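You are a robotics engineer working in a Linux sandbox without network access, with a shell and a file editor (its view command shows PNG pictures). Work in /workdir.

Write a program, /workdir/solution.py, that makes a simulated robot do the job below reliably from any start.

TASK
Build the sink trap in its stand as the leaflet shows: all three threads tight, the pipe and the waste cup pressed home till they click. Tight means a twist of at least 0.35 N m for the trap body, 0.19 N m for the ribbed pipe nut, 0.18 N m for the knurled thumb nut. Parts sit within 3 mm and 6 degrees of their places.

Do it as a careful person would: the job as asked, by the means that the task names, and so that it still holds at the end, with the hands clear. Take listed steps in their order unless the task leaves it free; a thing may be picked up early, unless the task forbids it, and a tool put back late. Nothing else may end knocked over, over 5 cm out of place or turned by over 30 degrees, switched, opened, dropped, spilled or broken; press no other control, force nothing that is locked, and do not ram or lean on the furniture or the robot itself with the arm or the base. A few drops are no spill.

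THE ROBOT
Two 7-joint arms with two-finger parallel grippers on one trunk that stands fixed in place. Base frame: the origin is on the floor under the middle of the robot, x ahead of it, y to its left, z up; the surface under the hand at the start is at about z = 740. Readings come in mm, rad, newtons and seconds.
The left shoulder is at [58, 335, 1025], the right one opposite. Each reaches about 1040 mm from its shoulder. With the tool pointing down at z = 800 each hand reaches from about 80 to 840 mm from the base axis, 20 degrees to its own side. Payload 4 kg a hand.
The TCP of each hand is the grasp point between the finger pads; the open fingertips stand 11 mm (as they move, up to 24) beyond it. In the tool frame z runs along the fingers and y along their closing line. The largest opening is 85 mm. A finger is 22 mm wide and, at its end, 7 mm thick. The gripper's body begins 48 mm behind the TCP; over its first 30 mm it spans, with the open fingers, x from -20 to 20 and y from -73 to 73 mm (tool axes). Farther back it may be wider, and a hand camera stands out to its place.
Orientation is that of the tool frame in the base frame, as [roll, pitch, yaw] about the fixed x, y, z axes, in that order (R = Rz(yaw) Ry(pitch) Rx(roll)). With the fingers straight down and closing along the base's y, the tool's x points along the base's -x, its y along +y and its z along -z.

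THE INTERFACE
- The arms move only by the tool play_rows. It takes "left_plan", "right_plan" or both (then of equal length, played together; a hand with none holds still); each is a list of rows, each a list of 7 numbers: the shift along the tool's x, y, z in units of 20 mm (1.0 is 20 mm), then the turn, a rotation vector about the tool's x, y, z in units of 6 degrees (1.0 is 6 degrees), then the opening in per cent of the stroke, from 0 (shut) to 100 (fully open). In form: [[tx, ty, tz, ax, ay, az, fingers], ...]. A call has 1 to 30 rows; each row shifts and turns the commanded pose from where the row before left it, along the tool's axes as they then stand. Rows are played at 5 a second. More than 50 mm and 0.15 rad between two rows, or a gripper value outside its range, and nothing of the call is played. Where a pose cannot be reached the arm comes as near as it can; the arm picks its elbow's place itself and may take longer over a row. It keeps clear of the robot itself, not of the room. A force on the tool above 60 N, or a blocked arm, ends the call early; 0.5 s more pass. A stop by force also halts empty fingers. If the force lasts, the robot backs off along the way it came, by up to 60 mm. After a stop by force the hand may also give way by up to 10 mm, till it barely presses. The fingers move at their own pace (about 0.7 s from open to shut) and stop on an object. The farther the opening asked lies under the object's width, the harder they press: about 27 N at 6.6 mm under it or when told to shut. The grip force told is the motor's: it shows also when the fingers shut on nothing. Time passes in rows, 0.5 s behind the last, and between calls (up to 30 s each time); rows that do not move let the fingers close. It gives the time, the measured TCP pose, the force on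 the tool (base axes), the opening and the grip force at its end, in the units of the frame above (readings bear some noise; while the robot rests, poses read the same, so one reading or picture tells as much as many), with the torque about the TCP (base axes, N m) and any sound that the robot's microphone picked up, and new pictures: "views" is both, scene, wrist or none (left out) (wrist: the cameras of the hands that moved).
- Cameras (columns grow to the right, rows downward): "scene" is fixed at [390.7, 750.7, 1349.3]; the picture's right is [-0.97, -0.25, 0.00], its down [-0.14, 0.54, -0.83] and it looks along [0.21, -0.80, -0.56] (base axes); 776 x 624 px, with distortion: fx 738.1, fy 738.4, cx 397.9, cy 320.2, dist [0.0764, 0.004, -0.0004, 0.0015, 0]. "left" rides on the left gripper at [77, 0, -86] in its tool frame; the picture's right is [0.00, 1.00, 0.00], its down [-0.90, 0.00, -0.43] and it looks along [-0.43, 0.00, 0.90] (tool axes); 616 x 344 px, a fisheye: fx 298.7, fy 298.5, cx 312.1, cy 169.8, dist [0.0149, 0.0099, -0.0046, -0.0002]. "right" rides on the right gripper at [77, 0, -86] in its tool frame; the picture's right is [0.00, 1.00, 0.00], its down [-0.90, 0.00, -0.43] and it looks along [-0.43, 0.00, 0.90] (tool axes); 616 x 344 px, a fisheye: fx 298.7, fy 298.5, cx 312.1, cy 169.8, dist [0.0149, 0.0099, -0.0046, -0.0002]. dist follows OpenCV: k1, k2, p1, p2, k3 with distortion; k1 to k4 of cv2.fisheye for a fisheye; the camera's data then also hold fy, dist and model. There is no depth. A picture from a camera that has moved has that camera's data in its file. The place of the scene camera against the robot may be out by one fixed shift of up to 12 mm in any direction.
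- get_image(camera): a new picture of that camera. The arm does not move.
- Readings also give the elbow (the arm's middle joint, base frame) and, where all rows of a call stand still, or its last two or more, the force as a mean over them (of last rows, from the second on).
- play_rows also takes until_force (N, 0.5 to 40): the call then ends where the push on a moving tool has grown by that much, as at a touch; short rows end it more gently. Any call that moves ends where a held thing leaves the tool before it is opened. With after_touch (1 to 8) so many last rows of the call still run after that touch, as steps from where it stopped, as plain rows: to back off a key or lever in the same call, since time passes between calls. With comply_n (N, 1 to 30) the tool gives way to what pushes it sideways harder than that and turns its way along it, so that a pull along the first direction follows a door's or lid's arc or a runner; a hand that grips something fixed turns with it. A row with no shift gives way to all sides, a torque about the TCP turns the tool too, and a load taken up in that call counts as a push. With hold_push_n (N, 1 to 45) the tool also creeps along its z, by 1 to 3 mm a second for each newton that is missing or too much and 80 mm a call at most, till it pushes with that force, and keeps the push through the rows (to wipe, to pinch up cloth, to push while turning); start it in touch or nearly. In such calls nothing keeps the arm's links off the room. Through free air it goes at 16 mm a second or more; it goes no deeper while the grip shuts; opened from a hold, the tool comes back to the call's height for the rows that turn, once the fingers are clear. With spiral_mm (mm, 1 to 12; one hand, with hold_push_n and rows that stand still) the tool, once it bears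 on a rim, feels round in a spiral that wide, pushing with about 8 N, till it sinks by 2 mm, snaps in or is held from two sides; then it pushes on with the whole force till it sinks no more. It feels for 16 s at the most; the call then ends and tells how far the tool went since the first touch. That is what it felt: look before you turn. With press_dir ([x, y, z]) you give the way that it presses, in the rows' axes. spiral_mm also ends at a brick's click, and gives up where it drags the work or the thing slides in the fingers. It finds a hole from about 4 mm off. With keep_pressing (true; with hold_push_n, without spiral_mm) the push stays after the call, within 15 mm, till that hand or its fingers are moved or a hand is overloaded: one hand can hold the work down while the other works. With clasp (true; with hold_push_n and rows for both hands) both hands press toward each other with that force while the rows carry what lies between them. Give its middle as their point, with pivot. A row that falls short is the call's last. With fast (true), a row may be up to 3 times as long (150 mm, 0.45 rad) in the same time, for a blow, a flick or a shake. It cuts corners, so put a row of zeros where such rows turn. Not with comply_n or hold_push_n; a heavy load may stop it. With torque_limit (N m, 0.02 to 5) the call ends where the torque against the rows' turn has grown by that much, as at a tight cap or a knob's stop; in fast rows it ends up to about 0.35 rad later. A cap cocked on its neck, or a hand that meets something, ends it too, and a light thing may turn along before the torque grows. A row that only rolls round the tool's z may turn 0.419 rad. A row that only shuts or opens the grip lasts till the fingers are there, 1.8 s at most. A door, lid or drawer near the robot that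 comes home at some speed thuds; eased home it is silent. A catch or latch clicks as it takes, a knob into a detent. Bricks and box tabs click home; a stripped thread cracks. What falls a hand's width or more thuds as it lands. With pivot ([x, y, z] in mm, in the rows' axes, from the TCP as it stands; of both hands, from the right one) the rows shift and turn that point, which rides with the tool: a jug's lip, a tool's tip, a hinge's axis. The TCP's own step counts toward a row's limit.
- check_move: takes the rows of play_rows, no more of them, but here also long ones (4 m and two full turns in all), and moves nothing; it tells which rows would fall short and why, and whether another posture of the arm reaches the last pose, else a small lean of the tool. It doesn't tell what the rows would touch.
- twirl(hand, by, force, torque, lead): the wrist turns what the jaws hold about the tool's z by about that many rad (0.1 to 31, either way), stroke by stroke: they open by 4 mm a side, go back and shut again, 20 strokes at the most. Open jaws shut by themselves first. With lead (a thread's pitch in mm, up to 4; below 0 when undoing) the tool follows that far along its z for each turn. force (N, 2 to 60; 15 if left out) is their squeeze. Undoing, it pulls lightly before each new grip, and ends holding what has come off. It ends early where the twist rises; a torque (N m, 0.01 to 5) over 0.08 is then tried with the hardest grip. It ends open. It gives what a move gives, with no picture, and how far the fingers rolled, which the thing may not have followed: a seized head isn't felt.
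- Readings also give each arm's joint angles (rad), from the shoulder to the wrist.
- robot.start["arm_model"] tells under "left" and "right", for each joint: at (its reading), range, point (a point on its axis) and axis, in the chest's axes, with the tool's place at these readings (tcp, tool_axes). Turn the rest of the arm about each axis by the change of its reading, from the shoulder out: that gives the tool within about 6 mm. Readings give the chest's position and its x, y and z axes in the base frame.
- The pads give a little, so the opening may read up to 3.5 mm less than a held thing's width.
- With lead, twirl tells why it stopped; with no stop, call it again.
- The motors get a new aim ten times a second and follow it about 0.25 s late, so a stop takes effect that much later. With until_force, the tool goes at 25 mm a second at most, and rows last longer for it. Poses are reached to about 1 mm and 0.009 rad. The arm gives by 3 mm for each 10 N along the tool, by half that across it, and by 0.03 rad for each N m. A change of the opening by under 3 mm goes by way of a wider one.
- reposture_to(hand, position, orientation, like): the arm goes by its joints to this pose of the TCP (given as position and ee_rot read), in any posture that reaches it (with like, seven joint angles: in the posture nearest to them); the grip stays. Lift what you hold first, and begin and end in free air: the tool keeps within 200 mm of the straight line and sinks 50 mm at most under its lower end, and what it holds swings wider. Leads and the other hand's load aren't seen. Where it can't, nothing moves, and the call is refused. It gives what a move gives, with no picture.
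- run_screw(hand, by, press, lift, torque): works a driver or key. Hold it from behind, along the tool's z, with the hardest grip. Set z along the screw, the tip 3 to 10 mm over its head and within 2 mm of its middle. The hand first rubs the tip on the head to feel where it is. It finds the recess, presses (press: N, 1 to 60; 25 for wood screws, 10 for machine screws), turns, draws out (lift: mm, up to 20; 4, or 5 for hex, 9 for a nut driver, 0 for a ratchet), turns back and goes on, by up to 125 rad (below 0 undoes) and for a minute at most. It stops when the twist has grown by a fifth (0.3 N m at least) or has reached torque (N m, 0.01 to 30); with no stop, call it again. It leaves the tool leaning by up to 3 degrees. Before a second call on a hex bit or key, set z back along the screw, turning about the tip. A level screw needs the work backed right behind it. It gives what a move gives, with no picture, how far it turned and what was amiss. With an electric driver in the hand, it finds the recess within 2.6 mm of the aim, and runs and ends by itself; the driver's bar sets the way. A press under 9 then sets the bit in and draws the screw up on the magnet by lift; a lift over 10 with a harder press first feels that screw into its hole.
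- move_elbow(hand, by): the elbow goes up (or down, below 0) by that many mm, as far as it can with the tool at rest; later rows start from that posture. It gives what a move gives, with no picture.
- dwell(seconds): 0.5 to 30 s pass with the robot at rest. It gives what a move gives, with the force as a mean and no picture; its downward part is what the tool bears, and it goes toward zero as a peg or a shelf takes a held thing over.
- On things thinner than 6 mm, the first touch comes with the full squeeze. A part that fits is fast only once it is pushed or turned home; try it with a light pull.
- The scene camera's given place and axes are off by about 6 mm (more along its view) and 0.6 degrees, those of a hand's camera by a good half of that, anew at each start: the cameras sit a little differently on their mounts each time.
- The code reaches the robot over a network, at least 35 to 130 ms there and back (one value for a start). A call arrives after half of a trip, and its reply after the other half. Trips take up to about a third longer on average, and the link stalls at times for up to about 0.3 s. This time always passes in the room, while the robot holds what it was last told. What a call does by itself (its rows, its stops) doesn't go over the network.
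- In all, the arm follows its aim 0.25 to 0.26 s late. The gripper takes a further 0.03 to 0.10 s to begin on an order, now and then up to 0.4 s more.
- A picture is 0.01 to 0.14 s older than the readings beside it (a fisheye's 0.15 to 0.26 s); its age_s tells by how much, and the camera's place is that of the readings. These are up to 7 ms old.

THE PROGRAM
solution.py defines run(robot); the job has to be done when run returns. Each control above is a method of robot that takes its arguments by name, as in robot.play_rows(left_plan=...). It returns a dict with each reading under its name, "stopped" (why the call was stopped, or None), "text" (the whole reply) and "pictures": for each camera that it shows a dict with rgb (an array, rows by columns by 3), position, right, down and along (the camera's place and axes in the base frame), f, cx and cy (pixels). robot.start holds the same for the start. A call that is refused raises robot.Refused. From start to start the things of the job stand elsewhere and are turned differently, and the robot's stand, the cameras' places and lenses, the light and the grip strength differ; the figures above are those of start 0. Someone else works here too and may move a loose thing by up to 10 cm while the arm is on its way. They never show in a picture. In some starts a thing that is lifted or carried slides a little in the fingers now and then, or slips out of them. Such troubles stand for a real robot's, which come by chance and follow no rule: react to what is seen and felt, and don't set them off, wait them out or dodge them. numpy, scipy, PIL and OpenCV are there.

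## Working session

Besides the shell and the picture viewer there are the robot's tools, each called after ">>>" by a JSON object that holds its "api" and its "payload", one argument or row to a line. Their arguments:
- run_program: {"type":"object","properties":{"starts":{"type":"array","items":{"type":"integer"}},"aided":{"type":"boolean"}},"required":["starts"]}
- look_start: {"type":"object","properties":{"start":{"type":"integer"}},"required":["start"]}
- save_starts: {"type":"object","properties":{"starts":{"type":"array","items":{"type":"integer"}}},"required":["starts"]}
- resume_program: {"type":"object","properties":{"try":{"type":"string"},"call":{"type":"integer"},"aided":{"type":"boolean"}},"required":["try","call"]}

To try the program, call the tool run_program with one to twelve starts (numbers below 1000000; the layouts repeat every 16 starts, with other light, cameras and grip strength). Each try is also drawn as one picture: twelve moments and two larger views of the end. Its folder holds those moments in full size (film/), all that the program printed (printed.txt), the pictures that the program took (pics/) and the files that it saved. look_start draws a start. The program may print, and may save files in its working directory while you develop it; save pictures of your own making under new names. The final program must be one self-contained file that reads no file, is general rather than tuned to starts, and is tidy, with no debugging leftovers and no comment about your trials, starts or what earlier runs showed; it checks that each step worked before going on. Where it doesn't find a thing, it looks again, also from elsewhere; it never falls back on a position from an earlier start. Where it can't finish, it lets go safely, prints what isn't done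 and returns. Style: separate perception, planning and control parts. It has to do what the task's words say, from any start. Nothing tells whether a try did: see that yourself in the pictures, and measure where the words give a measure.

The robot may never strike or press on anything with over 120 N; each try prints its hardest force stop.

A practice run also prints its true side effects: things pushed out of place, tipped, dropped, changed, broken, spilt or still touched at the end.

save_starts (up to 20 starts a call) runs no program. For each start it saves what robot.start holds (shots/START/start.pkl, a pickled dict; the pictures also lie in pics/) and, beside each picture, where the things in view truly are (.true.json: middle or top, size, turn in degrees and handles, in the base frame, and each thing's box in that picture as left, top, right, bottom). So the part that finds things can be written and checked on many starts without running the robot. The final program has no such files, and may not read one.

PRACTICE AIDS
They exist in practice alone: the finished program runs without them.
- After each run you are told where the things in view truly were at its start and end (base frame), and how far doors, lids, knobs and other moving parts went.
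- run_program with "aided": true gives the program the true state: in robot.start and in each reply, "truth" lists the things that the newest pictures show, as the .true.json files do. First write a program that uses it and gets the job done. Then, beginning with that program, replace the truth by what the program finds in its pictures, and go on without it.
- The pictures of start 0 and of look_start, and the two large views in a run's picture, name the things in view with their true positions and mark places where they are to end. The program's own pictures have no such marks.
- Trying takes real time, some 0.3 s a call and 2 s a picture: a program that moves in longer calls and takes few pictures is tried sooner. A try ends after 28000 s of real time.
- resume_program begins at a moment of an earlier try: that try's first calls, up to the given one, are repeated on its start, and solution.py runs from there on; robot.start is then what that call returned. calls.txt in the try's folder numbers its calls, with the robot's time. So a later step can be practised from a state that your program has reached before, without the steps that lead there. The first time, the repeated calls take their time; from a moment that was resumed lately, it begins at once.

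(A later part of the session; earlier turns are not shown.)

```bash
cd /workdir; cat src/g_plan.py
```

```text
# ---------------------------------------------------------------- planning: what is known

@dataclass(frozen=True)
class Grip:
    """Where a part is gripped: how high over its foot, how far behind the fingertips, how wide and off its axis."""
    height: float
    depth: float
    width: float
    aside: float = 0.0


@dataclass(frozen=True)
class Thread:
    """Turns from first touch to tight, the twist that is asked for and the twist at which to stop (N m)."""
    turns: float
    pitch: float
    tight: float
    limit: float


GRIPS = {STAND: Grip(36, 10, 15.5, 34), BOWL: Grip(48, 10, 58), BOWL_SEAL: Grip(2, 4, 26), BODY: Grip(63, 5, 38),
         PIPE: Grip(60, 12, 30), PIPE_SEAL: Grip(3, 4, 18), PIPE_NUT: Grip(10, 6, 48), CUP: Grip(34.5, 7.5, 56),
         GASKET: Grip(2, 4, 26), FLANGE: Grip(13, 4, 58), THUMB_NUT: Grip(24.5, 7.5, 27.5)}
BARREL = Grip(42, 8, 56)
THREADS = {BODY: Thread(3, 2.0, 0.35, 0.6), PIPE_NUT: Thread(3, 2.4, 0.19, 0.42), THUMB_NUT: Thread(6, 1.0, 0.18, 0.3)}
SNAPS = (PIPE, CUP)
SEATS = {STAND: 0, BOWL: 20, BOWL_SEAL: 70, BODY: 74, PIPE: 118.5, PIPE_SEAL: 142, PIPE_NUT: 133, CUP: 180,
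         GASKET: 220, FLANGE: 213, THUMB_NUT: 216}
GOES_ON = {BOWL: STAND, BOWL_SEAL: BOWL, BODY: BOWL, PIPE: BODY, PIPE_SEAL: PIPE, PIPE_NUT: PIPE, CUP: PIPE,
           GASKET: CUP, FLANGE: CUP, THUMB_NUT: FLANGE}


class Arm:
    """One arm: where its hand is, how far it is open and what it carries."""

    def __init__(self, name, side):
        self.name, self.side, self.mount = name, side, Mount()
        self.shoulder = np.array([58.0, 335.0 * side, 1025.0])
        self.home = Pose(np.array([390.0, 385.0 * side, 1020.0]), 175.0 * side)
        self.pose, self.opening, self.asked = self.home, 85.0, 85.0
        self.part = self.hold = None

    def outward(self, point):
        return heading(bearing(point - self.shoulder))

    def twist(self, pose):
        """How far the wrist is wound; 180 is the middle of its range."""
        return self.side * (pose.yaw - bearing(pose.p - self.shoulder))

    def stretch(self, pose):
        return np.linalg.norm(pose.backed(309.5).p - self.shoulder)

    def reaches(self, pose, spare=0):
        return 262 + spare <= self.stretch(pose) <= 724 - spare and 30 <= self.twist(pose) <= 325

    def pose_at(self, point, R):
        return Pose.of(point, R, bearing(point - self.shoulder) + 180 * self.side)

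    def above(self, point, twist=180):
        return Pose(np.array(point, float), bearing(point - self.shoulder) + twist * self.side)

    def drawn_in(self, pose):
        """The pose, brought towards the shoulder till it is in reach."""
        while self.stretch(pose) > 722 and np.linalg.norm((pose.p - self.shoulder)[:2]) > 300:
            pose = pose.moved(-3 * self.outward(pose.p))
        return pose


@cache
def hand_points(opening):
    wrist = [heading(np.arange(0, 360, 30)) * 48 - UP * z for z in range(170, 370, 30)]
    return np.vstack([*(block.skin(8) for block in finger_blocks(opening)[::4]),
                      *(block.skin(18) for block in finger_blocks(opening) + HAND_BLOCKS), *wrist])


class World:
    """The room, the parts as last seen, those already built up, and the arms."""

    def __init__(self):
        self.left, self.right = self.arms = Arm("left", 1), Arm("right", -1)
        self.room, self.places, self.built = None, {}, []
        self.site = None

    def others(self, *parts):
        return [(part, place) for part, place in self.places.items() if part not in parts]

    def seat(self, part):
        """Where the part belongs, over the one that it goes on."""
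        below = self.places[GOES_ON[part]]
        return Place(np.array([*below.at(GOES_ON[part].height)[:2], self.places[STAND].p[2] + SEATS[part]]))

    def top(self):
        return max(part.highest(self.places[part]) for part in self.built)

    def clearance(self, arm, pose, opening, ignore=(), carrying=False, ground=True):
        """The least distance from the hand in that pose to anything else."""
        if self.room is None:
            return 100.0
        points = hand_points(round(opening))
        if carrying and arm.part:
            points = np.vstack([points, from_frame(arm.hold, arm.part.skin)])
        points = from_frame(pose, points)
        gaps = [self.room.distance(points).min(), self.headroom(points) if ground else 100]
        for part, place in self.others(*ignore):
            close = points[((points - part.middle(place)) ** 2).sum(1) < (part.span + 40) ** 2]
            gaps.append(part.distance(place, close).min(initial=40))
        other = self.left if arm is self.right else self.right
        local = into_frame(other.pose, points)
        close = local[(np.abs(local - (0, 0, -170)) < (140, 140, 240)).all(1)]
        gaps += [block.distance(close).min(initial=40) for block in finger_blocks(other.opening) + HAND_BLOCKS]
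        return min(gaps)

    def headroom(self, points):
        return (points[:, 2] - self.room.ground(points)).min()


def cheapest(options, penalty, accept=None):
    """The best of (cost, option) pairs. The dearer penalty is only worked out as needed; None rules one out."""
    queue = [(cost, k, False, option) for k, (cost, option) in enumerate(options)]
    heapq.heapify(queue)
    while queue:
        cost, k, priced, option = heapq.heappop(queue)
        if priced and (accept is None or accept(option)):
            return option
        extra = None if priced else penalty(option)
        if extra is not None:
            heapq.heappush(queue, (cost + extra, k, True, option))
    return None


def crowding(gap, least=2.0):
    """The penalty for passing this close to something."""
    return None if gap < least else 3 * max(0.0, 14 - gap)


def awkwardness(arm, pose):
    lean = np.array([*pose.lean, 0])
    in_line = abs(lean @ arm.outward(pose.p)) if np.linalg.norm(lean) > 32 else 0
    return (0.3 * np.linalg.norm(lean) + 0.3 * in_line + abs(arm.twist(pose) - 180) / 25
            + max(0, arm.stretch(pose) - 640) / 12)


# ---------------------------------------------------------------- planning: paths

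def route(world, arm, goal):
    """Poses that lead to the goal clear of everything: straight if possible, else up, over or round."""
    start, opening = arm.pose, max(arm.opening, arm.asked)

    def gap(pose):
        return world.clearance(arm, pose, opening, carrying=True)

    def lifted(pose, z):
        return arm.drawn_in(pose.at_height(max(z, pose.p[2])))

    ends = [(start.p, gap(start)), (goal.p, gap(goal))]

    def shortfall(stops):
        worst = 0.0
        for a, b in zip([start, *stops], stops):
            for share in np.linspace(0, 1, int(effort(a, b) / 22) + 2)[1:]:
                pose = a.towards(b, share)
                wanted = min(22, *(own - 2 + 0.2 * np.linalg.norm(pose.p - end) for end, own in ends))
                worst = max(worst, wanted - gap(pose), arm.stretch(pose) - 730, 255 - arm.stretch(pose))
                if worst > 15:
                    return None
        return 60 * worst

    ways = [[goal]]
    for z in (860, 900, 950, 1000, 1050, 1100):
        up, over = lifted(start, z), lifted(goal, z)
        ways += [[up, goal], [over, goal], [up, over, goal]]
        for x, y in ((340, 150), (430, 250), (560, 280), (680, 150)):
            aside = lifted(replace(start.towards(goal, 0.5), p=np.array([x, y * arm.side, z], float)), z)
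            ways += [[aside, goal], [up, aside, over, goal]]
    ways = [[b for a, b in zip([start, *way], way) if effort(a, b) > 1 or b is goal] for way in ways]
    way = cheapest([(sum(effort(a, b) + 40 for a, b in zip([start, *way], way)), way) for way in ways], shortfall)
    if way is None:
        raise Trouble(f"no clear path for the {arm.name} hand")
    return way


def effort(a, b):
    """The length of a move, a degree counting as much as six millimetres."""
    return max(np.linalg.norm(b.p - a.p), 6 * (abs(b.yaw - a.yaw) + np.linalg.norm(np.subtract(b.lean, a.lean))))


# ---------------------------------------------------------------- planning: grasps and places to set down

@dataclass(frozen=True)
class Grasp:
    """`slant` is the angle between the fingers and the part's axis; `opening` is that before the grip."""
    arm: Arm
    part: Part
    pose: Pose
    hold: Place
    slant: float
    opening: float
    width: float


def closing_lines(place):
    if 50 < place.tilt < 130:
        return [side * unit(np.cross(place.axis, UP)) for side in (1, -1)]
    lines = heading(np.arange(0, 360, 15))
    return unit(lines - np.outer(lines @ place.axis, place.axis))


def grasps(arm, part, place, slants, lines=None, grip=None):
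    """All grasps of the part that the arm reaches, each with a first cost."""
    grip = grip or (BARREL if part is BODY and place.tilt > 50 else GRIPS[part])
    full = 2 * part.radius if part.is_seal else grip.width + 1
    openings = (42,) if part is STAND else (min(85, full + 16), full + 8)
    for line, slant in itertools.product(closing_lines(place) if lines is None else lines, slants):
        along = turn(line * slant) @ -place.axis
        if angle_between(along, -UP) > 56:
            continue
        for opening, short in itertools.product(openings, (0, 1.2, 2.4) if part.is_seal else (0, 2.5)):
            point = place.at(grip.height) + line * grip.aside
            point = point - along * (finger_reach(grip.width) - grip.depth + short)
            pose = arm.pose_at(point, np.array([np.cross(line, along), line, along]).T)
            if arm.reaches(pose) and arm.reaches(pose.backed(45)):
                cost = awkwardness(arm, pose) + 4 * short + (6 if opening < openings[0] else 0)
                yield cost, Grasp(arm, part, pose, relative_to(pose, place), abs(slant), opening, grip.width)


def grasp_penalty(world, grasp):
    arm, part, pose = grasp.arm, grasp.part, grasp.pose
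    tips = min(world.headroom(from_frame(pose, hand_points(round(w)))) for w in (grasp.width, grasp.opening))
    if tips < (0.3 if part.is_seal else 1.2):
        return None
    own = part.distance(world.places[part], from_frame(pose, hand_points(round(grasp.opening)))).min()
    gap = min(world.clearance(arm, pose.backed(back), grasp.opening, [part], ground=False) for back in (0, 25, 55))
    return None if own < 1.5 else crowding(gap)


def signed(*angles):
    return sorted({sign * angle for angle in angles for sign in (1, -1)})


def placing_poses(arm, hold, tilt, yaws):
    """Orientations of the hand in which the held part stands at that tilt."""
    now = FINGERS_DOWN @ hold.axis
    wanted = min((turn([0, sign * tilt, 0]) @ UP for sign in (1, -1)), key=lambda axis: -axis @ now)
    return [turn(UP * yaw) @ swing(now, wanted) @ FINGERS_DOWN for yaw in yaws]


def pose_for(arm, hold, R, foot):
    return arm.pose_at(foot - R @ hold.p, R)


def plan_building(world, arm, part, hold):
    """The pose in which the arm holds the part on its seat."""
    def penalty(pose):
        rise = world.top() + 30 - world.seat(part).p[2]
        if not (arm.reaches(pose) and arm.reaches(pose.moved(UP * rise))):
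            return None
        return crowding(min(world.clearance(arm, pose.moved(UP * up), 75, world.built) for up in (8, rise)))

    twist = 70 if part in THREADS else 180
    poses = [pose_for(arm, hold, R, world.seat(part).p) for R in placing_poses(arm, hold, 0, range(0, 360, 15))]
    return cheapest([(abs(arm.twist(pose) - twist) / 10, pose) for pose in poses], penalty)


def plan_direct_grasp(world, part, habit, accept):
    """A grasp with which the part can go straight onto the trap."""
    place = world.places[part]
    if place.tilt > 50:
        return None
    arms = [world.right] if part in THREADS else world.arms
    slants = signed(0, 3) if part in THREADS else signed(0, 3, 6, 9, 13, 18)
    options = [(cost + 2 * grasp.slant + habit(grasp), grasp)
               for arm in arms for cost, grasp in grasps(arm, part, place, slants)]
    return cheapest(options, lambda grasp: grasp_penalty(world, grasp),
                    lambda grasp: plan_building(world, grasp.arm, part, grasp.hold) and accept(grasp.arm, grasp.pose))


def plan_moving_grasp(world, part, habit, accept):
    """A grasp with which the part can be set down better: upright, or from upside down at least lying."""
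    place = world.places[part]
    slants = signed(0, 3, 6, 10, 15, 20, 26, 32, 38, 45, 52, 70, 80, 90, 100, 110, 128, 135, 142)
    options = []
    for arm in world.arms:
        for cost, grasp in grasps(arm, part, place, slants):
            if grasp.slant < 55:
                options.append((cost + 0.7 * grasp.slant + habit(grasp), grasp))
            elif place.tilt > 50:
                options.append((cost + 200 + habit(grasp), grasp))

    def can_set_down(grasp):
        return accept(grasp.arm, grasp.pose) and plan_setting_down(world, grasp.arm, part, grasp.hold, accept)

    return cheapest(options, lambda grasp: grasp_penalty(world, grasp), can_set_down)


def free_spots(world, arm, part):
    """Flat spots with room around them, within easy reach and out of the way of the building."""
    room, spots = world.room, table_grid((310, -380), (680, 400), 20.0, 800).reshape(-1, 3)
    around = room.ground(spots[:, None] + heading(np.arange(0, 360, 20)) * (part.span + 8))
    good = (np.ptp(around, axis=1) == 0) & (around[:, 0] == room.ground(spots)) & room.on_table(spots, 80)
    good &= ~in_the_way(world.site, spots, part.span + 25)
    for user in {arm, world.right if part in THREADS else arm}:
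        good &= np.abs(np.linalg.norm((spots - user.shoulder)[:, :2], axis=1) - 500) < 170
    gaps = np.min([np.linalg.norm((spots - other.middle(place))[:, :2], axis=1) - other.span
                   for other, place in world.others(part)], 0) - part.span
    now = arm.pose.p if arm.part else world.places[part].p
    costs = np.linalg.norm((spots - now)[:, :2], axis=1) / 40 + np.maximum(70 - gaps, 0) / 2
    return sorted(zip(costs[good & (gaps > 20)], spots[good & (gaps > 20)]), key=lambda pair: pair[0])[:12]


def plan_setting_down(world, arm, part, hold, accept):
    """The pose in which the held part touches down on a free spot; the stand goes to the site."""
    tilt = 0 if angle_between(hold.axis, -UP) < 62 else LYING.get(part, 90)
    if part is STAND:
        now = bearing(placing_poses(arm, hold, 0, [0])[0] @ hold.R[:, 0])
        spots, yaws = [(0, world.site.p)], (90 - now, 270 - now)
    else:
        spots, yaws = free_spots(world, arm, part), range(0, 360, 30)
    options = []
    for (cost, spot), R in itertools.product(spots, placing_poses(arm, hold, tilt, yaws)):
        place = world.room.rest(part, R @ hold.R, spot)
        pose = pose_for(arm, hold, R, place.p)
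        if arm.reaches(pose) and arm.reaches(pose.moved(UP * 50)):
            options.append((cost + awkwardness(arm, pose) + 15 * abs(place.axis @ arm.outward(spot)), pose))

    def penalty(pose):
        if world.headroom(from_frame(pose, hand_points(round(GRIPS[part].width)))) < 1:
            return None
        opening = 42 if part is STAND else min(85, 2 * part.radius + 14)
        return crowding(min(world.clearance(arm, pose.backed(back), opening, [part], ground=False) for back in (0, 50)))

    return cheapest(options, penalty, lambda pose: accept(arm, pose))


# ---------------------------------------------------------------- planning: the site

def in_the_way(site, points, radius):
    """Whether things there would hinder the work at the site or the hand that holds it from the side."""
    back, aside, _ = np.moveaxis(into_frame(site, points), -1, 0)
    return (np.hypot(back, aside) < 100 + radius) | (np.hypot(back - np.clip(back, 0, 330), aside) < 68 + radius)


def plan_site(world):
    """Where to build: level, in reach of both hands and with few parts to clear away.

    The site's x axis points to the side from which the left hand holds the trap. Returns it and those parts.
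    """
    room, stand, options = world.room, world.places[STAND], []
    tried = [room.rest(STAND, turn(UP * 90), spot) for spot in table_grid((380, -120), (610, 121), 15.0, 0).reshape(-1, 3)]
    for place in tried + ([stand] if stand.tilt < 1 else []):
        under = room.ground(from_frame(place, table_grid((-80, -70), (81, 71), 5.0, 0)))
        if under.max() > place.p[2] + 1 or under[7:-7, 5:-5].min() < place.p[2] - 1 or under.max() == room.RIB_Z:
            continue
        if not all(arm.reaches(arm.above(place.at(320))) for arm in world.arms):
            continue
        gaps = {part: STAND.distance(place, from_frame(where, part.skin)).min() for part, where in world.others(STAND)}
        if any(gaps[part] < 25 for part in gaps if part.is_seal):
            continue
        for side in (95, 105, 115, 125):
            site = Place(place.p, turn(UP * side))
            if all(world.left.reaches(holding_pose(site, part).backed(back), 10)
                   for part in (BOWL, CUP) for back in (0, 80)):
                blocking = [part for part, where in world.others(STAND) if not part.is_seal and (
                    gaps[part] < 18 or part not in (BOWL, BODY) and in_the_way(site, part.middle(where), part.span))]
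                cost = 100 * len(blocking) + np.hypot(place.p[0] - 530, place.p[1]) / 2 + abs(side - 110) / 2
                options.append((cost + (0 if place is stand else 70), site, blocking))
    if not options:
        raise Trouble("there is no room to build")
    return min(options, key=lambda option: option[0])[1:]


def holding_pose(site, part):
    """The left hand lying on its side, camera on top, round the bowl's collar or the cup's."""
    pitch, height, short = (82, 62, 6) if part is BOWL else (88, 206, 8)
    return Pose(site.at(height), site.yaw, tuple(-site.R[:2, 0] * pitch)).backed(short)
```

```bash
cd /workdir; cat dev/col.py
```

```text
import pickle
SH={'left':np.array([58,335,1025.]),'right':np.array([58,-335,1025.])}; SG={'left':1,'right':-1}
class Rig:
    def __init__(s,r):
        s.r=r; s.last=r.start; s.truth={}; s.log=[]; s.aim={}; s.op={'left':100,'right':100}
        s.note(r.start,'start')
        for h in SH: s.aim[h]=s.pose(h,0)
    def pose(s,h,y=None): return Pose.of(s.last[h+'_position'],Rotation.from_euler('xyz',s.last[h+'_ee_rot']).as_matrix(),s.aim[h].yaw if y is None else y)
    def note(s,rep,tag=None):
        s.last=rep
        for t in rep.get('truth') or []: s.truth[t['name']]=t
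        for c,p in (rep.get('pictures') or {}).items():
            q=dict(p); q['rgb']=cv2.imencode('.png',p['rgb'])[1]
            s.log.append(dict(tag=tag,cam=c,pic=q,rep={k:v for k,v in rep.items() if k not in('pictures','truth')},truth=dict(s.truth)))
        ex=[l for l in rep['text'].split('\n') if not l.startswith(('left_','right_','chest','time')) and 'joints allow' not in l]
        if ex and tag!='start': print(tag,ex)
        return rep
    def rows(s,h,b,n):
        a=s.aim[h]; out=[]; t=np.linspace(0,1,n+1); t=.5*t+.5*(3*t*t-2*t**3)
        for t0,t1 in zip(t,t[1:]):
            p,q=a.towards(b,t0),a.towards(b,t1); R=p.R
            out.append([*map(float,R.T@(q.p-p.p)/20),*map(float,np.degrees(Rotation.from_matrix(R.T@q.R).as_rotvec())/6),s.op[h]])
        return out
    def go(s,goals,still=0,tag=None,step=38,**k):
        n=1
        for h,b in goals.items():
            a=s.aim[h]; n=max(n,np.linalg.norm(b.p-a.p)/step,(abs(b.yaw-a.yaw)+np.linalg.norm(np.subtract(b.lean,a.lean)))/6.6)
        n=int(np.ceil(n)); plans={h+'_plan':s.rows(h,b,n)+[[0]*6+[s.op[h]]]*still for h,b in goals.items()}
        N=n+still; views=k.pop('views',None)
        for i in range(0,N,30):
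            kk=dict(k)
            if views and i+30>=N: kk['views']=views
            rep=s.note(s.r.play_rows(**{a:b[i:i+30] for a,b in plans.items()},**kk),tag)
            if rep['stopped']: break
        for h,b in goals.items():
            m=s.pose(h,b.yaw if not rep['stopped'] else None); e=m.p-b.p
            s.aim[h]=m if rep['stopped'] or np.linalg.norm(e)>5 else b
            if tag: print(tag,h,'t',rep['time'],'err',e.round(1),'yaw',round(m.yaw),'j7',rep[h+'_joint angles'][6],'elbow',rep[h+'_elbow'],'F',rep[h+'_force'],'op',rep[h+'_opening'])
        return rep
def reach(h,P): return np.linalg.norm(P.backed(309.5).p-SH[h])
def over(h,c,rel,back):
    b=bearing(c-SH[h])
    for L in (0,8,16,24,32):
        P=Pose(c,b+SG[h]*rel,tuple(heading(b)[:2]*L))
        if max(reach(h,P),reach(h,P.backed(back)))<720: return P
    return P
def travel(g,h,P,z=900,**k):
    a=g.aim[h]
    if a.p[2]<z-3 and np.linalg.norm((a.p-P.p)[:2])>20: g.go({h:a.backed(z-a.p[2])})
    if P.p[2]<z-3 and np.linalg.norm((a.p-P.p)[:2])>20: g.go({h:P.backed(z-P.p[2])})
    return g.go({h:P},**k)
def run(robot):
    g=Rig(robot); rng=np.random.default_rng(1)
    for i,(x,y,z,yaw,L) in enumerate([(430,120,1050,5,0),(450,330,1050,45,0),(650,330,1020,170,22),(650,130,1020,170,22)]):
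        g.go({h:Pose(np.array([x,y*SG[h],z],float),yaw*SG[h],(L,0)) for h in SH},still=2,views='wrist',tag='survey%d'%i)
    park={h:Pose(np.array([480,360*SG[h],1020.]),130*SG[h]) for h in SH}
    g.go(park,tag='park')
    C=lambda n:np.array(g.truth[n]['centre'],float)
    parts=[n for n in g.truth if 'board' not in n and 'leaflet' not in n and 'linen' not in n and 'tray' not in n and 'cabinet' not in n]
    print(parts)
    for h,ring in(('left','bowl seal'),('right','sink gasket')):
        c=C(ring); b=bearing(c-SH[h])
        for i,(rel,ox,oy,z) in enumerate([(60,0,0,860),(120,50,40,900),(180,-10,-30,860),(240,50,-40,900),(300,0,30,860)]):
            P=Pose(np.array([c[0],c[1],z]),b+SG[h]*rel); P=P.moved(-P.R@[ox,oy,0])
            if reach(h,P)>720: P=replace(P,lean=tuple(heading(b)[:2]*10))
            travel(g,h,P,z=860,still=2,views='wrist',tag='cal%d'%i)
        for n in sorted([n for n in parts if (C(n)[1]>0)==(h=='left')],key=lambda n:C(n)[1]):
            c=C(n); c[2]=max(g.truth[n]['foot_top_z'][1]+70,855); P=over(h,c,rng.uniform(110,250),45)
            c0=C(n); P=replace(P,p=c0-P.R[:,2]*(c[2]-c0[2])/-P.R[2,2])
            travel(g,h,P,z=870,still=2,views='wrist',tag='hover '+n)
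        travel(g,h,park[h],z=900)
    S=C('trap stand'); bd=C('green drying board'); h='left' if S[1]>0 else 'right'
    best=None
    for x in range(360,600,10):
        for y in range(-100,101,10):
            if bd[0]-155-72<x<bd[0]-155+50: continue
            cl=min(np.hypot(max(abs(C(n)[0]-x)-65,0),max(abs(C(n)[1]-y)-75,0))-max(g.truth[n]['size'][:2])/2 for n in parts if n!='trap stand')
            cost=np.hypot(x-520,y)+10*max(0,25-cl)
            if best is None or cost<best[0]: best=(cost,x,y,cl)
    print('spot',best); D=np.array([best[1],best[2],0.]); D[2]=(747 if D[0]>bd[0]-155 else 740)+22
    b=bearing(S-SH[h]); dyaw=wrap(90-g.truth['trap stand']['yaw'],180)
    yaw=b+SG[h]*(90 if dyaw*SG[h]>0 else 270); off=-heading(b)*34
    g.op[h]=42/.85; P=Pose(S+off+UP*(4+finger_reach(15)),yaw)
    travel(g,h,P.backed(70),z=880,tag='pre',still=2,views='wrist'); g.go({h:P},still=1,tag='at')
    g.op[h]=0; g.go({h:P},tag='shut'); g.go({h:P.backed(90)},still=3,tag='lift',views='wrist'); print(g.truth['trap stand'],g.last[h+'_moment'],g.last.get(h+'_mean force'))
    Q=Pose(D+turn(UP*dyaw)@off+UP*(4+finger_reach(15)),yaw+dyaw)
    g.go({h:Q.backed(90)},tag='carry'); g.go({h:Q.backed(10)}); print(g.truth['trap stand']); g.go({h:Q.backed(-8)},step=2,until_force=5,tag='set')
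    g.op[h]=42/.85; g.go({h:g.aim[h]},tag='open'); print(g.truth['trap stand']); g.op[h]=42/.85; g.go({h:g.aim[h].backed(60)}); g.op[h]=100
    for i,rel in enumerate((110,230)):
        g.go({h:Pose(D+UP*(100+30*i),b+SG[h]*rel)},still=2,views='wrist',tag='hover trap stand')
    pickle.dump(g.log,open('log.pkl','wb'))
```

```bash
cd /workdir; cat dev/base.py; for i in 24 25 26 27; do echo "#### e$i"; cat dev/e$i.py; done; cat dev/pr.sh; cat dev/data.py
```

```text
import numpy as np, cv2, pickle
from scipy.spatial.transform import Rotation as Rot
np.set_printoptions(precision=2,suppress=True,linewidth=200)
def Rz(a): return Rot.from_rotvec([0,0,np.radians(a)]).as_matrix()
def Ry(a): return Rot.from_rotvec([0,np.radians(a),0]).as_matrix()
def Rx(a): return Rot.from_rotvec([np.radians(a),0,0]).as_matrix()
DOWN=np.diag([-1.,1,-1])
def down(yaw=0,pitch=0): return Rz(yaw)@Ry(-pitch)@DOWN   # pitch>0: fingers lean forward
CAM=np.array([77.,0,-86]); 
def tip(w): return 10.6+57.15*(np.sqrt(1-((w/2-5)/57.15)**2)-0.7546)
class Rig:
    v=False
    def __init__(s,robot):
        s.r=robot; s.last=robot.start; s.truth={}
        s.op={h:(100 if s.last[h+'_opening']>84 else 0 if s.last[h+'_finger_force']>5 else s.last[h+'_opening']/.85) for h in('left','right')}
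        s.note(s.last); s.cmd={h:s.pose(h) for h in('left','right')}
    def note(s,rep):
        if 'left_position' in rep: s.last=rep
        tr=rep.get('truth')
        if tr:
            for t in (tr['things'] if isinstance(tr,dict) else tr): s.truth[t['name']]=t
        return rep
    def pose(s,h):
        return np.array(s.last[h+'_position'],float),Rot.from_euler('xyz',s.last[h+'_ee_rot']).as_matrix()
    def rows(s,p0,R0,p1,R1,op,step=45,astep=8,n=None):
        rv=Rot.from_matrix(R0.T@R1).as_rotvec()
        n=n or max(1,int(np.ceil(max(np.linalg.norm(p1-p0)/step,np.degrees(np.linalg.norm(rv))/astep))))
        out=[]
        for i in range(n):
            R=R0@Rot.from_rotvec(rv*i/n).as_matrix()
            out.append([*map(float,R.T@(p1-p0)/n/20),*map(float,np.degrees(rv)/n/6),float(op)])
        return out
    def play(s,h,rows,**k):
        for i in range(0,len(rows),30):
            rep=s.note(s.r.play_rows(**{h+'_plan':rows[i:i+30]},**k))
            if rep['stopped']: break
        return rep
    def go(s,h,p=None,R=None,op=None,step=45,astep=8,still=0,**k):
        p0,R0=s.cmd[h]
        if op is not None: s.op[h]=op
        p=p0 if p is None else np.array(p,float); R=R0 if R is None else R
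        rep=s.play(h,s.rows(p0,R0,p,R,s.op[h],step,astep)+[[0]*6+[s.op[h]]]*still,**k)
        p1,R1=s.pose(h)
        s.err=p1-p
        s.cmd[h]=(p1,R1) if (rep['stopped'] or np.linalg.norm(p1-p)>4 or k.get('hold_push_n') or k.get('comply_n')) else (p,R)
        if s.v or k or rep['stopped'] or s.extra(rep): print(h[0],'at',p1,'err',p1-p,'rot',np.degrees(Rot.from_matrix(R1@R.T).as_rotvec()),'F',rep[h+'_force'],'M',rep[h+'_moment'],'op',rep[h+'_opening'],rep[h+'_finger_force'],'t',rep['time'],*s.extra(rep))
        return rep
    def extra(s,rep):
        return [l.split('; the commanded')[0].replace('the force on the tool changed by as much as was asked','FORCE') for l in rep['text'].split('\n') if not l.startswith(('left_','right_','chest','time')) and 'joints allow' not in l]
    def grip(s,h,op,n=1):
        s.op[h]=op
        rep=s.play(h,[[0]*6+[op]]*n)
        print(h,'grip',op,'->',rep[h+'_opening'],rep[h+'_finger_force'],'p',s.pose(h)[0],'F',rep[h+'_force'],'M',rep[h+'_moment'],*s.extra(rep)); return rep
    def pic(s,c):
        rep=s.r.get_image(camera=c); s.note(rep); return rep['pictures'][c]
    def look(s,h,target,dist,yaw=0,pitch=0,off=0):
        R=down(yaw,pitch); a=np.radians(25.4-off); al=np.array([-np.sin(a),0,np.cos(a)])
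        p=np.array(target,float)-R@(CAM+al*dist)
        s.go(h,p,R,still=2); return s.pic(h)
    def fine(s,h,p,R=None,n=2):
        p=np.array(p,float); R=s.cmd[h][1] if R is None else R
        s.go(h,p,R,still=1)
        for i in range(n):
            e=p-s.pose(h)[0]
            if np.linalg.norm(e[:2])<.45: break
            s.go(h,s.cmd[h][0]+e*.8,R)
    def show(s,*names):
        for n in names:
            t=s.truth.get(n)
            if t: print('   T',n,t['centre'],t['yaw'],t['tilt'],t['foot_top_z'])
    def c(s,n): return np.array(s.truth[n]['centre'],float)
    def over(s,h,xy,R=None,z=1000,op=None):
        p=s.cmd[h][0]; s.go(h,[p[0],p[1],max(z,p[2])]) if p[2]<z-1 else None
        s.go(h,[xy[0],xy[1],z],R,op=op)
    def pick(s,h,xy,tipz,w,R=None,z=900,sq=0):
        R=down() if R is None else R
        s.over(h,xy,R,z,op=min(100,(w+16)/.85)); s.go(h,[xy[0],xy[1],tipz+tip(w)+25],R); s.fine(h,[xy[0],xy[1],tipz+tip(w)],R); s.grip(h,sq)
        s.go(h,[xy[0],xy[1],z],R)
    def dn(s,h,dz,f,step=2,**k):
        return s.go(h,s.cmd[h][0]-[0,0,dz],step=step,until_force=f,**k)
    def raw(s,h,rows,**k):
        rep=s.play(h,rows,**k); s.cmd[h]=s.pose(h); s.op[h]=rows[-1][6]; s.say(h,rep); return rep
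    def say(s,h,rep):
        p,R=s.pose(h); print(h[0],'at',p,'ypr',Rot.from_matrix(R@DOWN).as_euler('zyx',degrees=True),'F',rep[h+'_force'],'M',rep[h+'_moment'],'op',rep[h+'_opening'],rep[h+'_finger_force'],'j7',rep[h+'_joint angles'][6],'t',rep['time'],*s.extra(rep))
    def tw(s,h,**k):
        rep=s.note(s.r.twirl(hand=h,**k)); s.cmd[h]=s.pose(h); s.op[h]=min(100,rep[h+'_opening']/.85); s.say(h,rep); return rep
    def yawto(s,h,p,y0,y1,pitch=0):
        n=int(abs(y1-y0)//90)+1; p0=s.cmd[h][0]
        for i in range(1,n+1): s.go(h,p0+(np.array(p)-p0)*i/n,down(y0+(y1-y0)*i/n,pitch))
    def ringpick(s,h,n,D,z=900,R=None):
        b=s.c(n); R=down() if R is None else R
        s.over(h,b,R,z,op=(D+10)/.85); s.go(h,[b[0],b[1],790]); s.fine(h,[b[0],b[1],748.7+tip(D*.46)]); s.grip(h,0); s.go(h,[b[0],b[1],z])
    def joints(s,h): print(h,s.last[h+'_joint angles'],s.last[h+'_elbow'])
def side(az,pitch): return down(az+180,-pitch)
def ringrows(w0,ws,dz):
    rows=[]; w=w0
    for w1,d in zip(ws,dz):
        rows.append([0,0,(tip(w)-tip(w1)+d)/20,0,0,0,w1/.85]); w=w1
    return rows
def curve(g,h,name,n,deg,lim,**k):
    for i in range(n):
        rep=g.play(h,[[0,0,0,0,0,deg/6,0]]+[[0]*7]*3,**k); p,R=g.pose(h); g.cmd[h]=(p,R); t=g.truth[name]
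        print(' yaw %.1f z %.1f Mz %.2f Fz %.1f left %.2f'%(np.degrees(np.arctan2(-R[1,0],-R[0,0])),p[2],rep[h+'_moment'][2],rep[h+'_force'][2],rep['left_moment'][2]),t['yaw'],t['foot_top_z'],g.truth['trap bowl']['yaw'],rep[h+'_opening'],*g.extra(rep))
        if abs(rep[h+'_moment'][2])>lim: break
#### e24
def run(robot):
    g=Rig(robot)
    g.op['left']=0
    h='right'; n='waste cup'; S=np.array([526.2,18.6])
    g.yawto(h,[S[0],S[1],1010],-144,0)
    g.over(h,[606,-356],z=1000); g.pic(h)
    g.pick(h,g.c(n),747+27,57,z=1010); g.show(n); g.pic(h)
    g.go(h,[S[0],S[1],1030]); g.fine(h,[S[0],S[1],944+27+tip(57)+5]); g.show(n); g.pic(h)
    g.v=True
    for i in range(14):
        rep=g.go(h,g.cmd[h][0]-[0,0,2],still=1); g.show(n)
        if rep[h+'_force'][2]>16: break
    g.v=False
    g.grip(h,75/.85); g.show(n); g.go(h,[S[0],S[1],1040]); g.pic(h); g.show(n)
    n='sink gasket'; b=g.c(n)
    g.go(h,[b[0],b[1],1040]); g.go(h,[b[0],b[1],800],op=68/.85); g.fine(h,[b[0],b[1],752.5+tip(26)])
    g.grip(h,0); g.go(h,[b[0],b[1],1040]); g.show(n); g.pic(h)
    g.go(h,[S[0],S[1],1040]); g.pic(h); g.show(n,'waste cup')
#### e25
def run(robot):
    g=Rig(robot)
    g.op['left']=0
    h='right'; S=np.array([526.4,18.3])
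    n='sink gasket'; b=np.array([600,-260.])
    g.go(h,[b[0],b[1],1040]); g.go(h,[b[0],b[1],800],op=68/.85); g.fine(h,[b[0],b[1],752+tip(58)])
    g.grip(h,40/.85); g.show(n); g.go(h,[b[0],b[1],753+tip(40)],still=2); g.show(n)
    g.grip(h,0); g.go(h,[b[0],b[1],1040]); g.show(n); g.pic(h); print(g.pose(h)[0])
    g.go(h,[S[0],S[1],1040]); g.fine(h,[S[0],S[1],985+tip(26)]); g.pic(h); g.show(n,'waste cup')
    g.dn(h,25,2,step=1); g.show(n); z=g.pose(h)[0][2]; print('touch, tips',z-tip(26)); g.go(h,[S[0],S[1],z+1]); g.pic(h)
    g.grip(h,56/.85); g.show(n); g.note(robot.dwell(seconds=1.5)); g.show(n); g.pic(h)
    g.grip(h,68/.85); g.show(n); g.go(h,[S[0],S[1],1040]); g.pic(h); g.show(n)
    n='steel waste flange'
    g.over(h,[461,-322],z=1040); g.pick(h,[461,-322],752,59,z=1040); g.show(n); g.pic(h)
    g.go(h,[S[0],S[1],1040]); g.fine(h,[S[0],S[1],980+5+tip(59)]); g.show(n); g.pic(h)
    g.dn(h,30,3,step=1); g.show(n,'sink gasket'); g.pic(h)
    g.grip(h,70/.85); g.show(n,'sink gasket'); g.go(h,[S[0],S[1],1050]); g.pic(h); g.show(n,'sink gasket')
#### e26
def exact(g,h,p):
    p=np.array(p,float)
    g.go(h,g.cmd[h][0]+p-g.pose(h)[0],still=1)
    for i in range(3):
        e=p-g.pose(h)[0]
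        if np.linalg.norm(e[:2])<.45: break
        g.go(h,g.cmd[h][0]+e*.7)
def run(robot):
    g=Rig(robot)
    g.op['left']=0
    h='right'; S=np.array([526.3,18.4])
    n='sink gasket'
    for y in (-90,0):
        g.go(h,[S[0],S[1],1010],down(y),op=72/.85); exact(g,h,[S[0],S[1],963+tip(58)]); g.show(n)
        g.grip(h,56.5/.85); g.show(n,'waste cup'); g.grip(h,72/.85); g.show(n)
    g.go(h,[S[0],S[1],1040]); g.pic(h); g.show(n)
    n='steel waste flange'
    g.over(h,[461,-322],z=1040); g.pick(h,[461,-322],756,59,z=1040); g.show(n)
    g.go(h,[S[0],S[1],1040]); exact(g,h,[S[0],S[1],980+9+tip(59)]); g.show(n)
    g.dn(h,30,3,step=1); g.show(n,'sink gasket'); g.pic(h)
    g.grip(h,70/.85); g.show(n,'sink gasket'); g.go(h,[S[0],S[1],1050]); g.pic(h); g.show(n,'sink gasket')
    n='knurled thumb nut'
    g.over(h,[659,-203],z=1000); g.pick(h,[659,-203],747+17,28,z=1000); g.show(n); g.pic(h)
    g.go(h,[560,-100,1040]); g.go(h,[S[0],S[1],1040]); exact(g,h,[S[0],S[1],980+17+tip(28)]); g.show(n); g.pic(h)
    g.dn(h,30,3,step=1); g.show(n,'steel waste flange'); g.pic(h)
    g.raw(h,[[0]*7]*5,hold_push_n=3); g.show(n)
    for i in range(6):
        g.raw(h,[[0,0,0,0,0,2.5,0]]*3,hold_push_n=3); g.show(n,'waste cup','steel waste flange')
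#### e27
def exact(g,h,p):
    p=np.array(p,float)
    g.go(h,g.cmd[h][0]+p-g.pose(h)[0],still=1)
    for i in range(3):
        e=p-g.pose(h)[0]
        if np.linalg.norm(e[:2])<.45: break
        g.go(h,g.cmd[h][0]+e*.7)
def run(robot):
    g=Rig(robot)
    g.op['left']=0
    h='right'; S=np.array([526.2,18.2]); n='knurled thumb nut'
    g.go(h,[600,-200,1050])
    g.grip('left',100); p,R=g.pose('left'); g.go('left',p-R[:,2]*70); R2=side(-55,88)
    P=np.array([S[0],S[1],953.])-R2[:,2]*8
    g.go('left',P-R2[:,2]*70,R2,still=2); g.pic('left'); exact(g,'left',P); g.grip('left',0); g.pic('left'); g.joints('left'); g.show('waste cup','inlet pipe','trap bowl','sink gasket')
    g.pick(h,[659,-203],747+17,28,z=1000); g.show(n)
    g.go(h,[560,-100,1040]); g.go(h,[S[0],S[1],1040],down(20)); exact(g,h,[S[0],S[1],980+17+tip(28)]); g.show(n); g.pic('left')
    g.dn(h,30,3,step=1); g.show(n,'steel waste flange'); g.pic('left')
    for k in range(3):
        g.raw(h,[[0,0,0,0,0,3.5,0]]*15,hold_push_n=2,torque_limit=.1); g.show(n,'waste cup','steel waste flange')
        g.grip(h,40/.85); p,R=g.pose(h); y=np.degrees(np.arctan2(-R[1,0],-R[0,0])); y=y-360 if y>40 else y
        g.raw(h,[[0,0,0,0,0,-(20-y)/15/6,40/.85]]*15); exact(g,h,[S[0],S[1],p[2]]); g.grip(h,0)
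    g.pic('left')
    g.raw(h,[[0,0,0,0,0,1,0]]*30,hold_push_n=2,torque_limit=.07); g.show(n,'waste cup')
    curve(g,h,n,25,4,.6); g.show(n,'waste cup','inlet pipe','steel waste flange','sink gasket'); g.pic('left')
d=$(ls -d /workdir/runs/* | tail -1); echo $d; cut -c1-${1:-330} $d/printed.txt
import pickle,cv2,numpy as np
def load(run):
    L=pickle.load(open(f'/workdir/runs/{run}/log.pkl','rb'))
    for e in L: e['pic']['rgb']=cv2.imdecode(e['pic']['rgb'],1)
    return L
def mont(ims,cols,path,scale=1):
    h=max(i.shape[0] for i in ims); w=max(i.shape[1] for i in ims); rows=-(-len(ims)//cols)
    M=np.zeros((rows*h,cols*w,3),np.uint8)
    for k,i in enumerate(ims): M[k//cols*h:k//cols*h+i.shape[0],k%cols*w:k%cols*w+i.shape[1]]=i
    if scale!=1: M=cv2.resize(M,None,fx=scale,fy=scale,interpolation=cv2.INTER_CUBIC if scale>1 else cv2.INTER_AREA)
    cv2.imwrite(path,M[:,:,::-1])
import sys,json; sys.path.insert(0,'/workdir')
from lib import *
np.set_printoptions(precision=2,suppress=True,linewidth=200)
NAMES={'trap stand':STAND,'trap bowl':BOWL,'bowl seal':BOWL_SEAL,'trap body':BODY,'inlet pipe':PIPE,'pipe seal':PIPE_SEAL,'ribbed pipe nut':PIPE_NUT,'waste cup':CUP,'sink gasket':GASKET,'steel waste flange':FLANGE,'knurled thumb nut':THUMB_NUT}
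def view(e,mounts):
    h=e['cam']; r=e['rep']
    return View(e['pic'],mounts[h],Place(np.array(r[h+'_position'],float),Rotation.from_euler('xyz',r[h+'_ee_rot']).as_matrix()),r[h+'_opening'])
def fview(png,mount,opening=85):
    d=json.load(open(png[:-4]+'.json')); d['rgb']=cv2.imread(png)[:,:,::-1]
    C=Rotation.from_matrix(np.array([d['right'],d['down'],d['along']]).T).as_matrix(); a=np.radians(25.4)
    R=C@np.array([[0,1,0],[-np.cos(a),0,-np.sin(a)],[-np.sin(a),0,np.cos(a)]])
    return View(d,mount,Place(np.array(d['position'])-R@[77,0,-86],R),opening)
def tplace(t):
    P=NAMES[t['name']]; c=np.array(t['centre'],float); R=turn(UP*t['yaw'])
    if P is BODY: c=c-heading(t['yaw'])*10.5
    return Place(c-UP*t['size'][2]/2,R)
def overlay(v,items,zoom=4,box=None,half=60):
    c=v.project(items[0][0].middle(items[0][1])) if box is None else np.array(box,float)
    o=np.rint(c).astype(int)-half
    im=cv2.warpAffine(v.rgb.astype(np.uint8),np.array([[zoom,0,-o[0]*zoom],[0,zoom,-o[1]*zoom]],float),(int(2*half*zoom),)*2,flags=cv2.INTER_CUBIC)
    for i,(P,pl) in enumerate(items):
        px=visible_edges(v,P,pl,items[:i]+items[i+1:]).pixels
        for q in (px-o)*zoom: cv2.circle(im,tuple(np.rint(q*16).astype(int)),14,(255,0,255),-1,cv2.LINE_AA,4)
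    return im
```

```bash
cd /workdir; ls runs; cat w/t5.py w/sets.py; cat w/lay.py | head -50; cat solution.py | tail -30
```

```text
002_start1
003_start5
004_start5
005_start11
006_start11
007_start11
008_start5
009_start15
010_start11
011_start11
012_start11
013_start11
014_start11
015_start11
016_start11
017_start11
018_start11
019_start11
020_start11
021_start11
022_start11
023_start11
024_start11
025_start11
026_start11
027_start11
028_start11
029_start11
030_start11
031_start0
031_start2
031_start3
031_start6
032_start6
from sets import *
import time
ims=[]
for run in sys.argv[1:]:
    L=load(run); M={'left':Mount(),'right':Mount()}
    E=[e for e in L if e['tag'].startswith('survey')]; V=[view(e,M) for e in E]; T=E[-1]['truth']
    t=time.process_time(); room=find_room(V); print(run,room.middle,T['green drying board']['centre'],room.leaflet.p,bearing(room.leaflet.R[:,1]),M['left'].error,M['right'].error)
    F=find_parts(V,room,PARTS); print(time.process_time()-t); ev=Evidence(V,room)
    for n,P in NAMES.items():
        if P not in F: print('  MISSING',n); continue
        s=F[P]; c=P.middle(s.place)+(s.place.R[:,0]*10.5 if P is BODY else 0)
        print('  %-20s'%n,(c-T[n]['centre']).round(1),'tilt %.0f/%d yaw %.0f/%.0f area %.0f share %.2f edges %.2f'%(s.place.tilt,T[n]['tilt'],s.place.yaw,T[n]['yaw'],s.area,s.share,s.edges))
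    for k in(0,3,4):
        v=V[k]; ims.append(v.rgb.astype(np.uint8)); ims.append(np.uint8(127+127*np.dstack([ev.maps('brown')[k],ev.maps('pale')[k],np.maximum.reduce([ev.maps(c)[k] for c in('red','blue','black')])])))
mont(ims[:12],4,'w/a.png',.75)
import sys; sys.path.insert(0,'dev')
from data import *
def calibrated(run):
    L=load(run); M={'left':Mount(),'right':Mount()}
    for h,n in(('left','bowl seal'),('right','sink gasket')):
        E=[e for e in L if e['cam']==h and e['tag'] and e['tag'].startswith('cal')]
        V=[view(e,M) for e in E]; P=NAMES[n]; pl=tplace(E[-1]['truth'][n]); pl=Place(np.array([*pl.p[:2],754.]))
        for i in range(2): pl=fit_edges(V,P,pl,[3,3,.3,.3,.3,.01],mount=M[h]).place
    return L,M
import json,numpy as np
def layout(s):
    T={}
    for c in('scene','left','right'):
        try: d=json.load(open(f'/workdir/shots/{s}/pics/000_{c}.true.json'))
        except: continue
        for t in (d['things'] if isinstance(d,dict) else d): T[t['name']]=t
    return T
if __name__=='__main__':
  for s in range(16):
    T=layout(s)
    S=T['trap stand']; x,y,_=S['centre']; B=T['pipe seal']['centre'] if 'pipe seal' in T else [0,0]
    o=[]
    for sy in(335,-335):
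        d=np.hypot(x-58,y-sy); o.append((round(d),round(1025+np.sqrt(max(0,733**2-d*d))-309.5) if d<733 else None))
    print(s,(x,y),S['yaw'],S['tilt'],S['foot_top_z'],'board',(B[0]-90,B[1]+150),'L',o[0],'R',o[1])
        points, tangents = [], []
        for k, side, top in itertools.product((0, 1), (-1, 1), (-1, 1)):
            along = np.eye(3)[k]
            steps = np.arange(12 - self.half[k], self.half[k] - 12, 1.5 * spacing)
            points.append(self.middle + self.half * (side * np.eye(3)[1 - k] + top * UP) + np.outer(steps, along))
            tangents.append(np.tile(along, (len(steps), 1)))
        return np.vstack(points), np.vstack(tangents) * spacing, np.vstack(tangents) * 0

    def skin(self, spacing):
        counts = np.ceil(2 * self.half / spacing).astype(int) + 1
        grid = np.stack(np.meshgrid(*(np.linspace(-1, 1, n) for n in counts)), -1).reshape(-1, 3)
        return self.middle + self.half * grid[np.abs(grid).max(1) > 0.999]

    @cached_property
    def hulls(self):
        return [self.skin(40)]
def run(robot):
    import time,os
    s=robot.start; print([k for k in s], os.cpu_count()); print([(j['range']) for j in s['arm_model']['left']['joints']] if 'joints' in s['arm_model']['left'] else s['arm_model']['left'])
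    t=time.process_time(); a=np.random.rand(1000,1000); [np.sin(a) for i in range(20)]; print('cpu',time.process_time()-t)
    for h,sg in(('left',1),('right',-1)):
        P=Pose(np.array([340,390*sg,1020.]),170*sg)
        try:
            r=robot.reposture_to(hand=h,position=P.p.tolist(),orientation=Rotation.from_matrix(P.R).as_euler('xyz').tolist(),like=[0,0.1,0,1.9,0,1.1,0])
            print(r['time'],r[h+'_joint angles'],r[h+'_elbow'],r[h+'_position'],r['stopped'],[l for l in r['text'].split('\n') if not l.startswith(('left_','right_','chest'))])
        except robot.Refused as e: print('refused',e)
    print(robot.check_move(left_plan=[[5,0,3,0,0,0,100],[5,0,3,0,0,5,100]]))
    print(robot.check_move(left_plan=[[5,0,3,0,0,0,100],[40,0,3,0,0,5,100]]))
    print(robot.check_move(right_plan=[[5,0,3,0,0,0,100],[0,0,0,0,0,20,100],[0,0,0,0,0,20,100]]))
    r=robot.play_rows(left_plan=[[0]*6+[100]]*3); print({k:v for k,v in r.items() if 'right' not in k and k!='text'})
```

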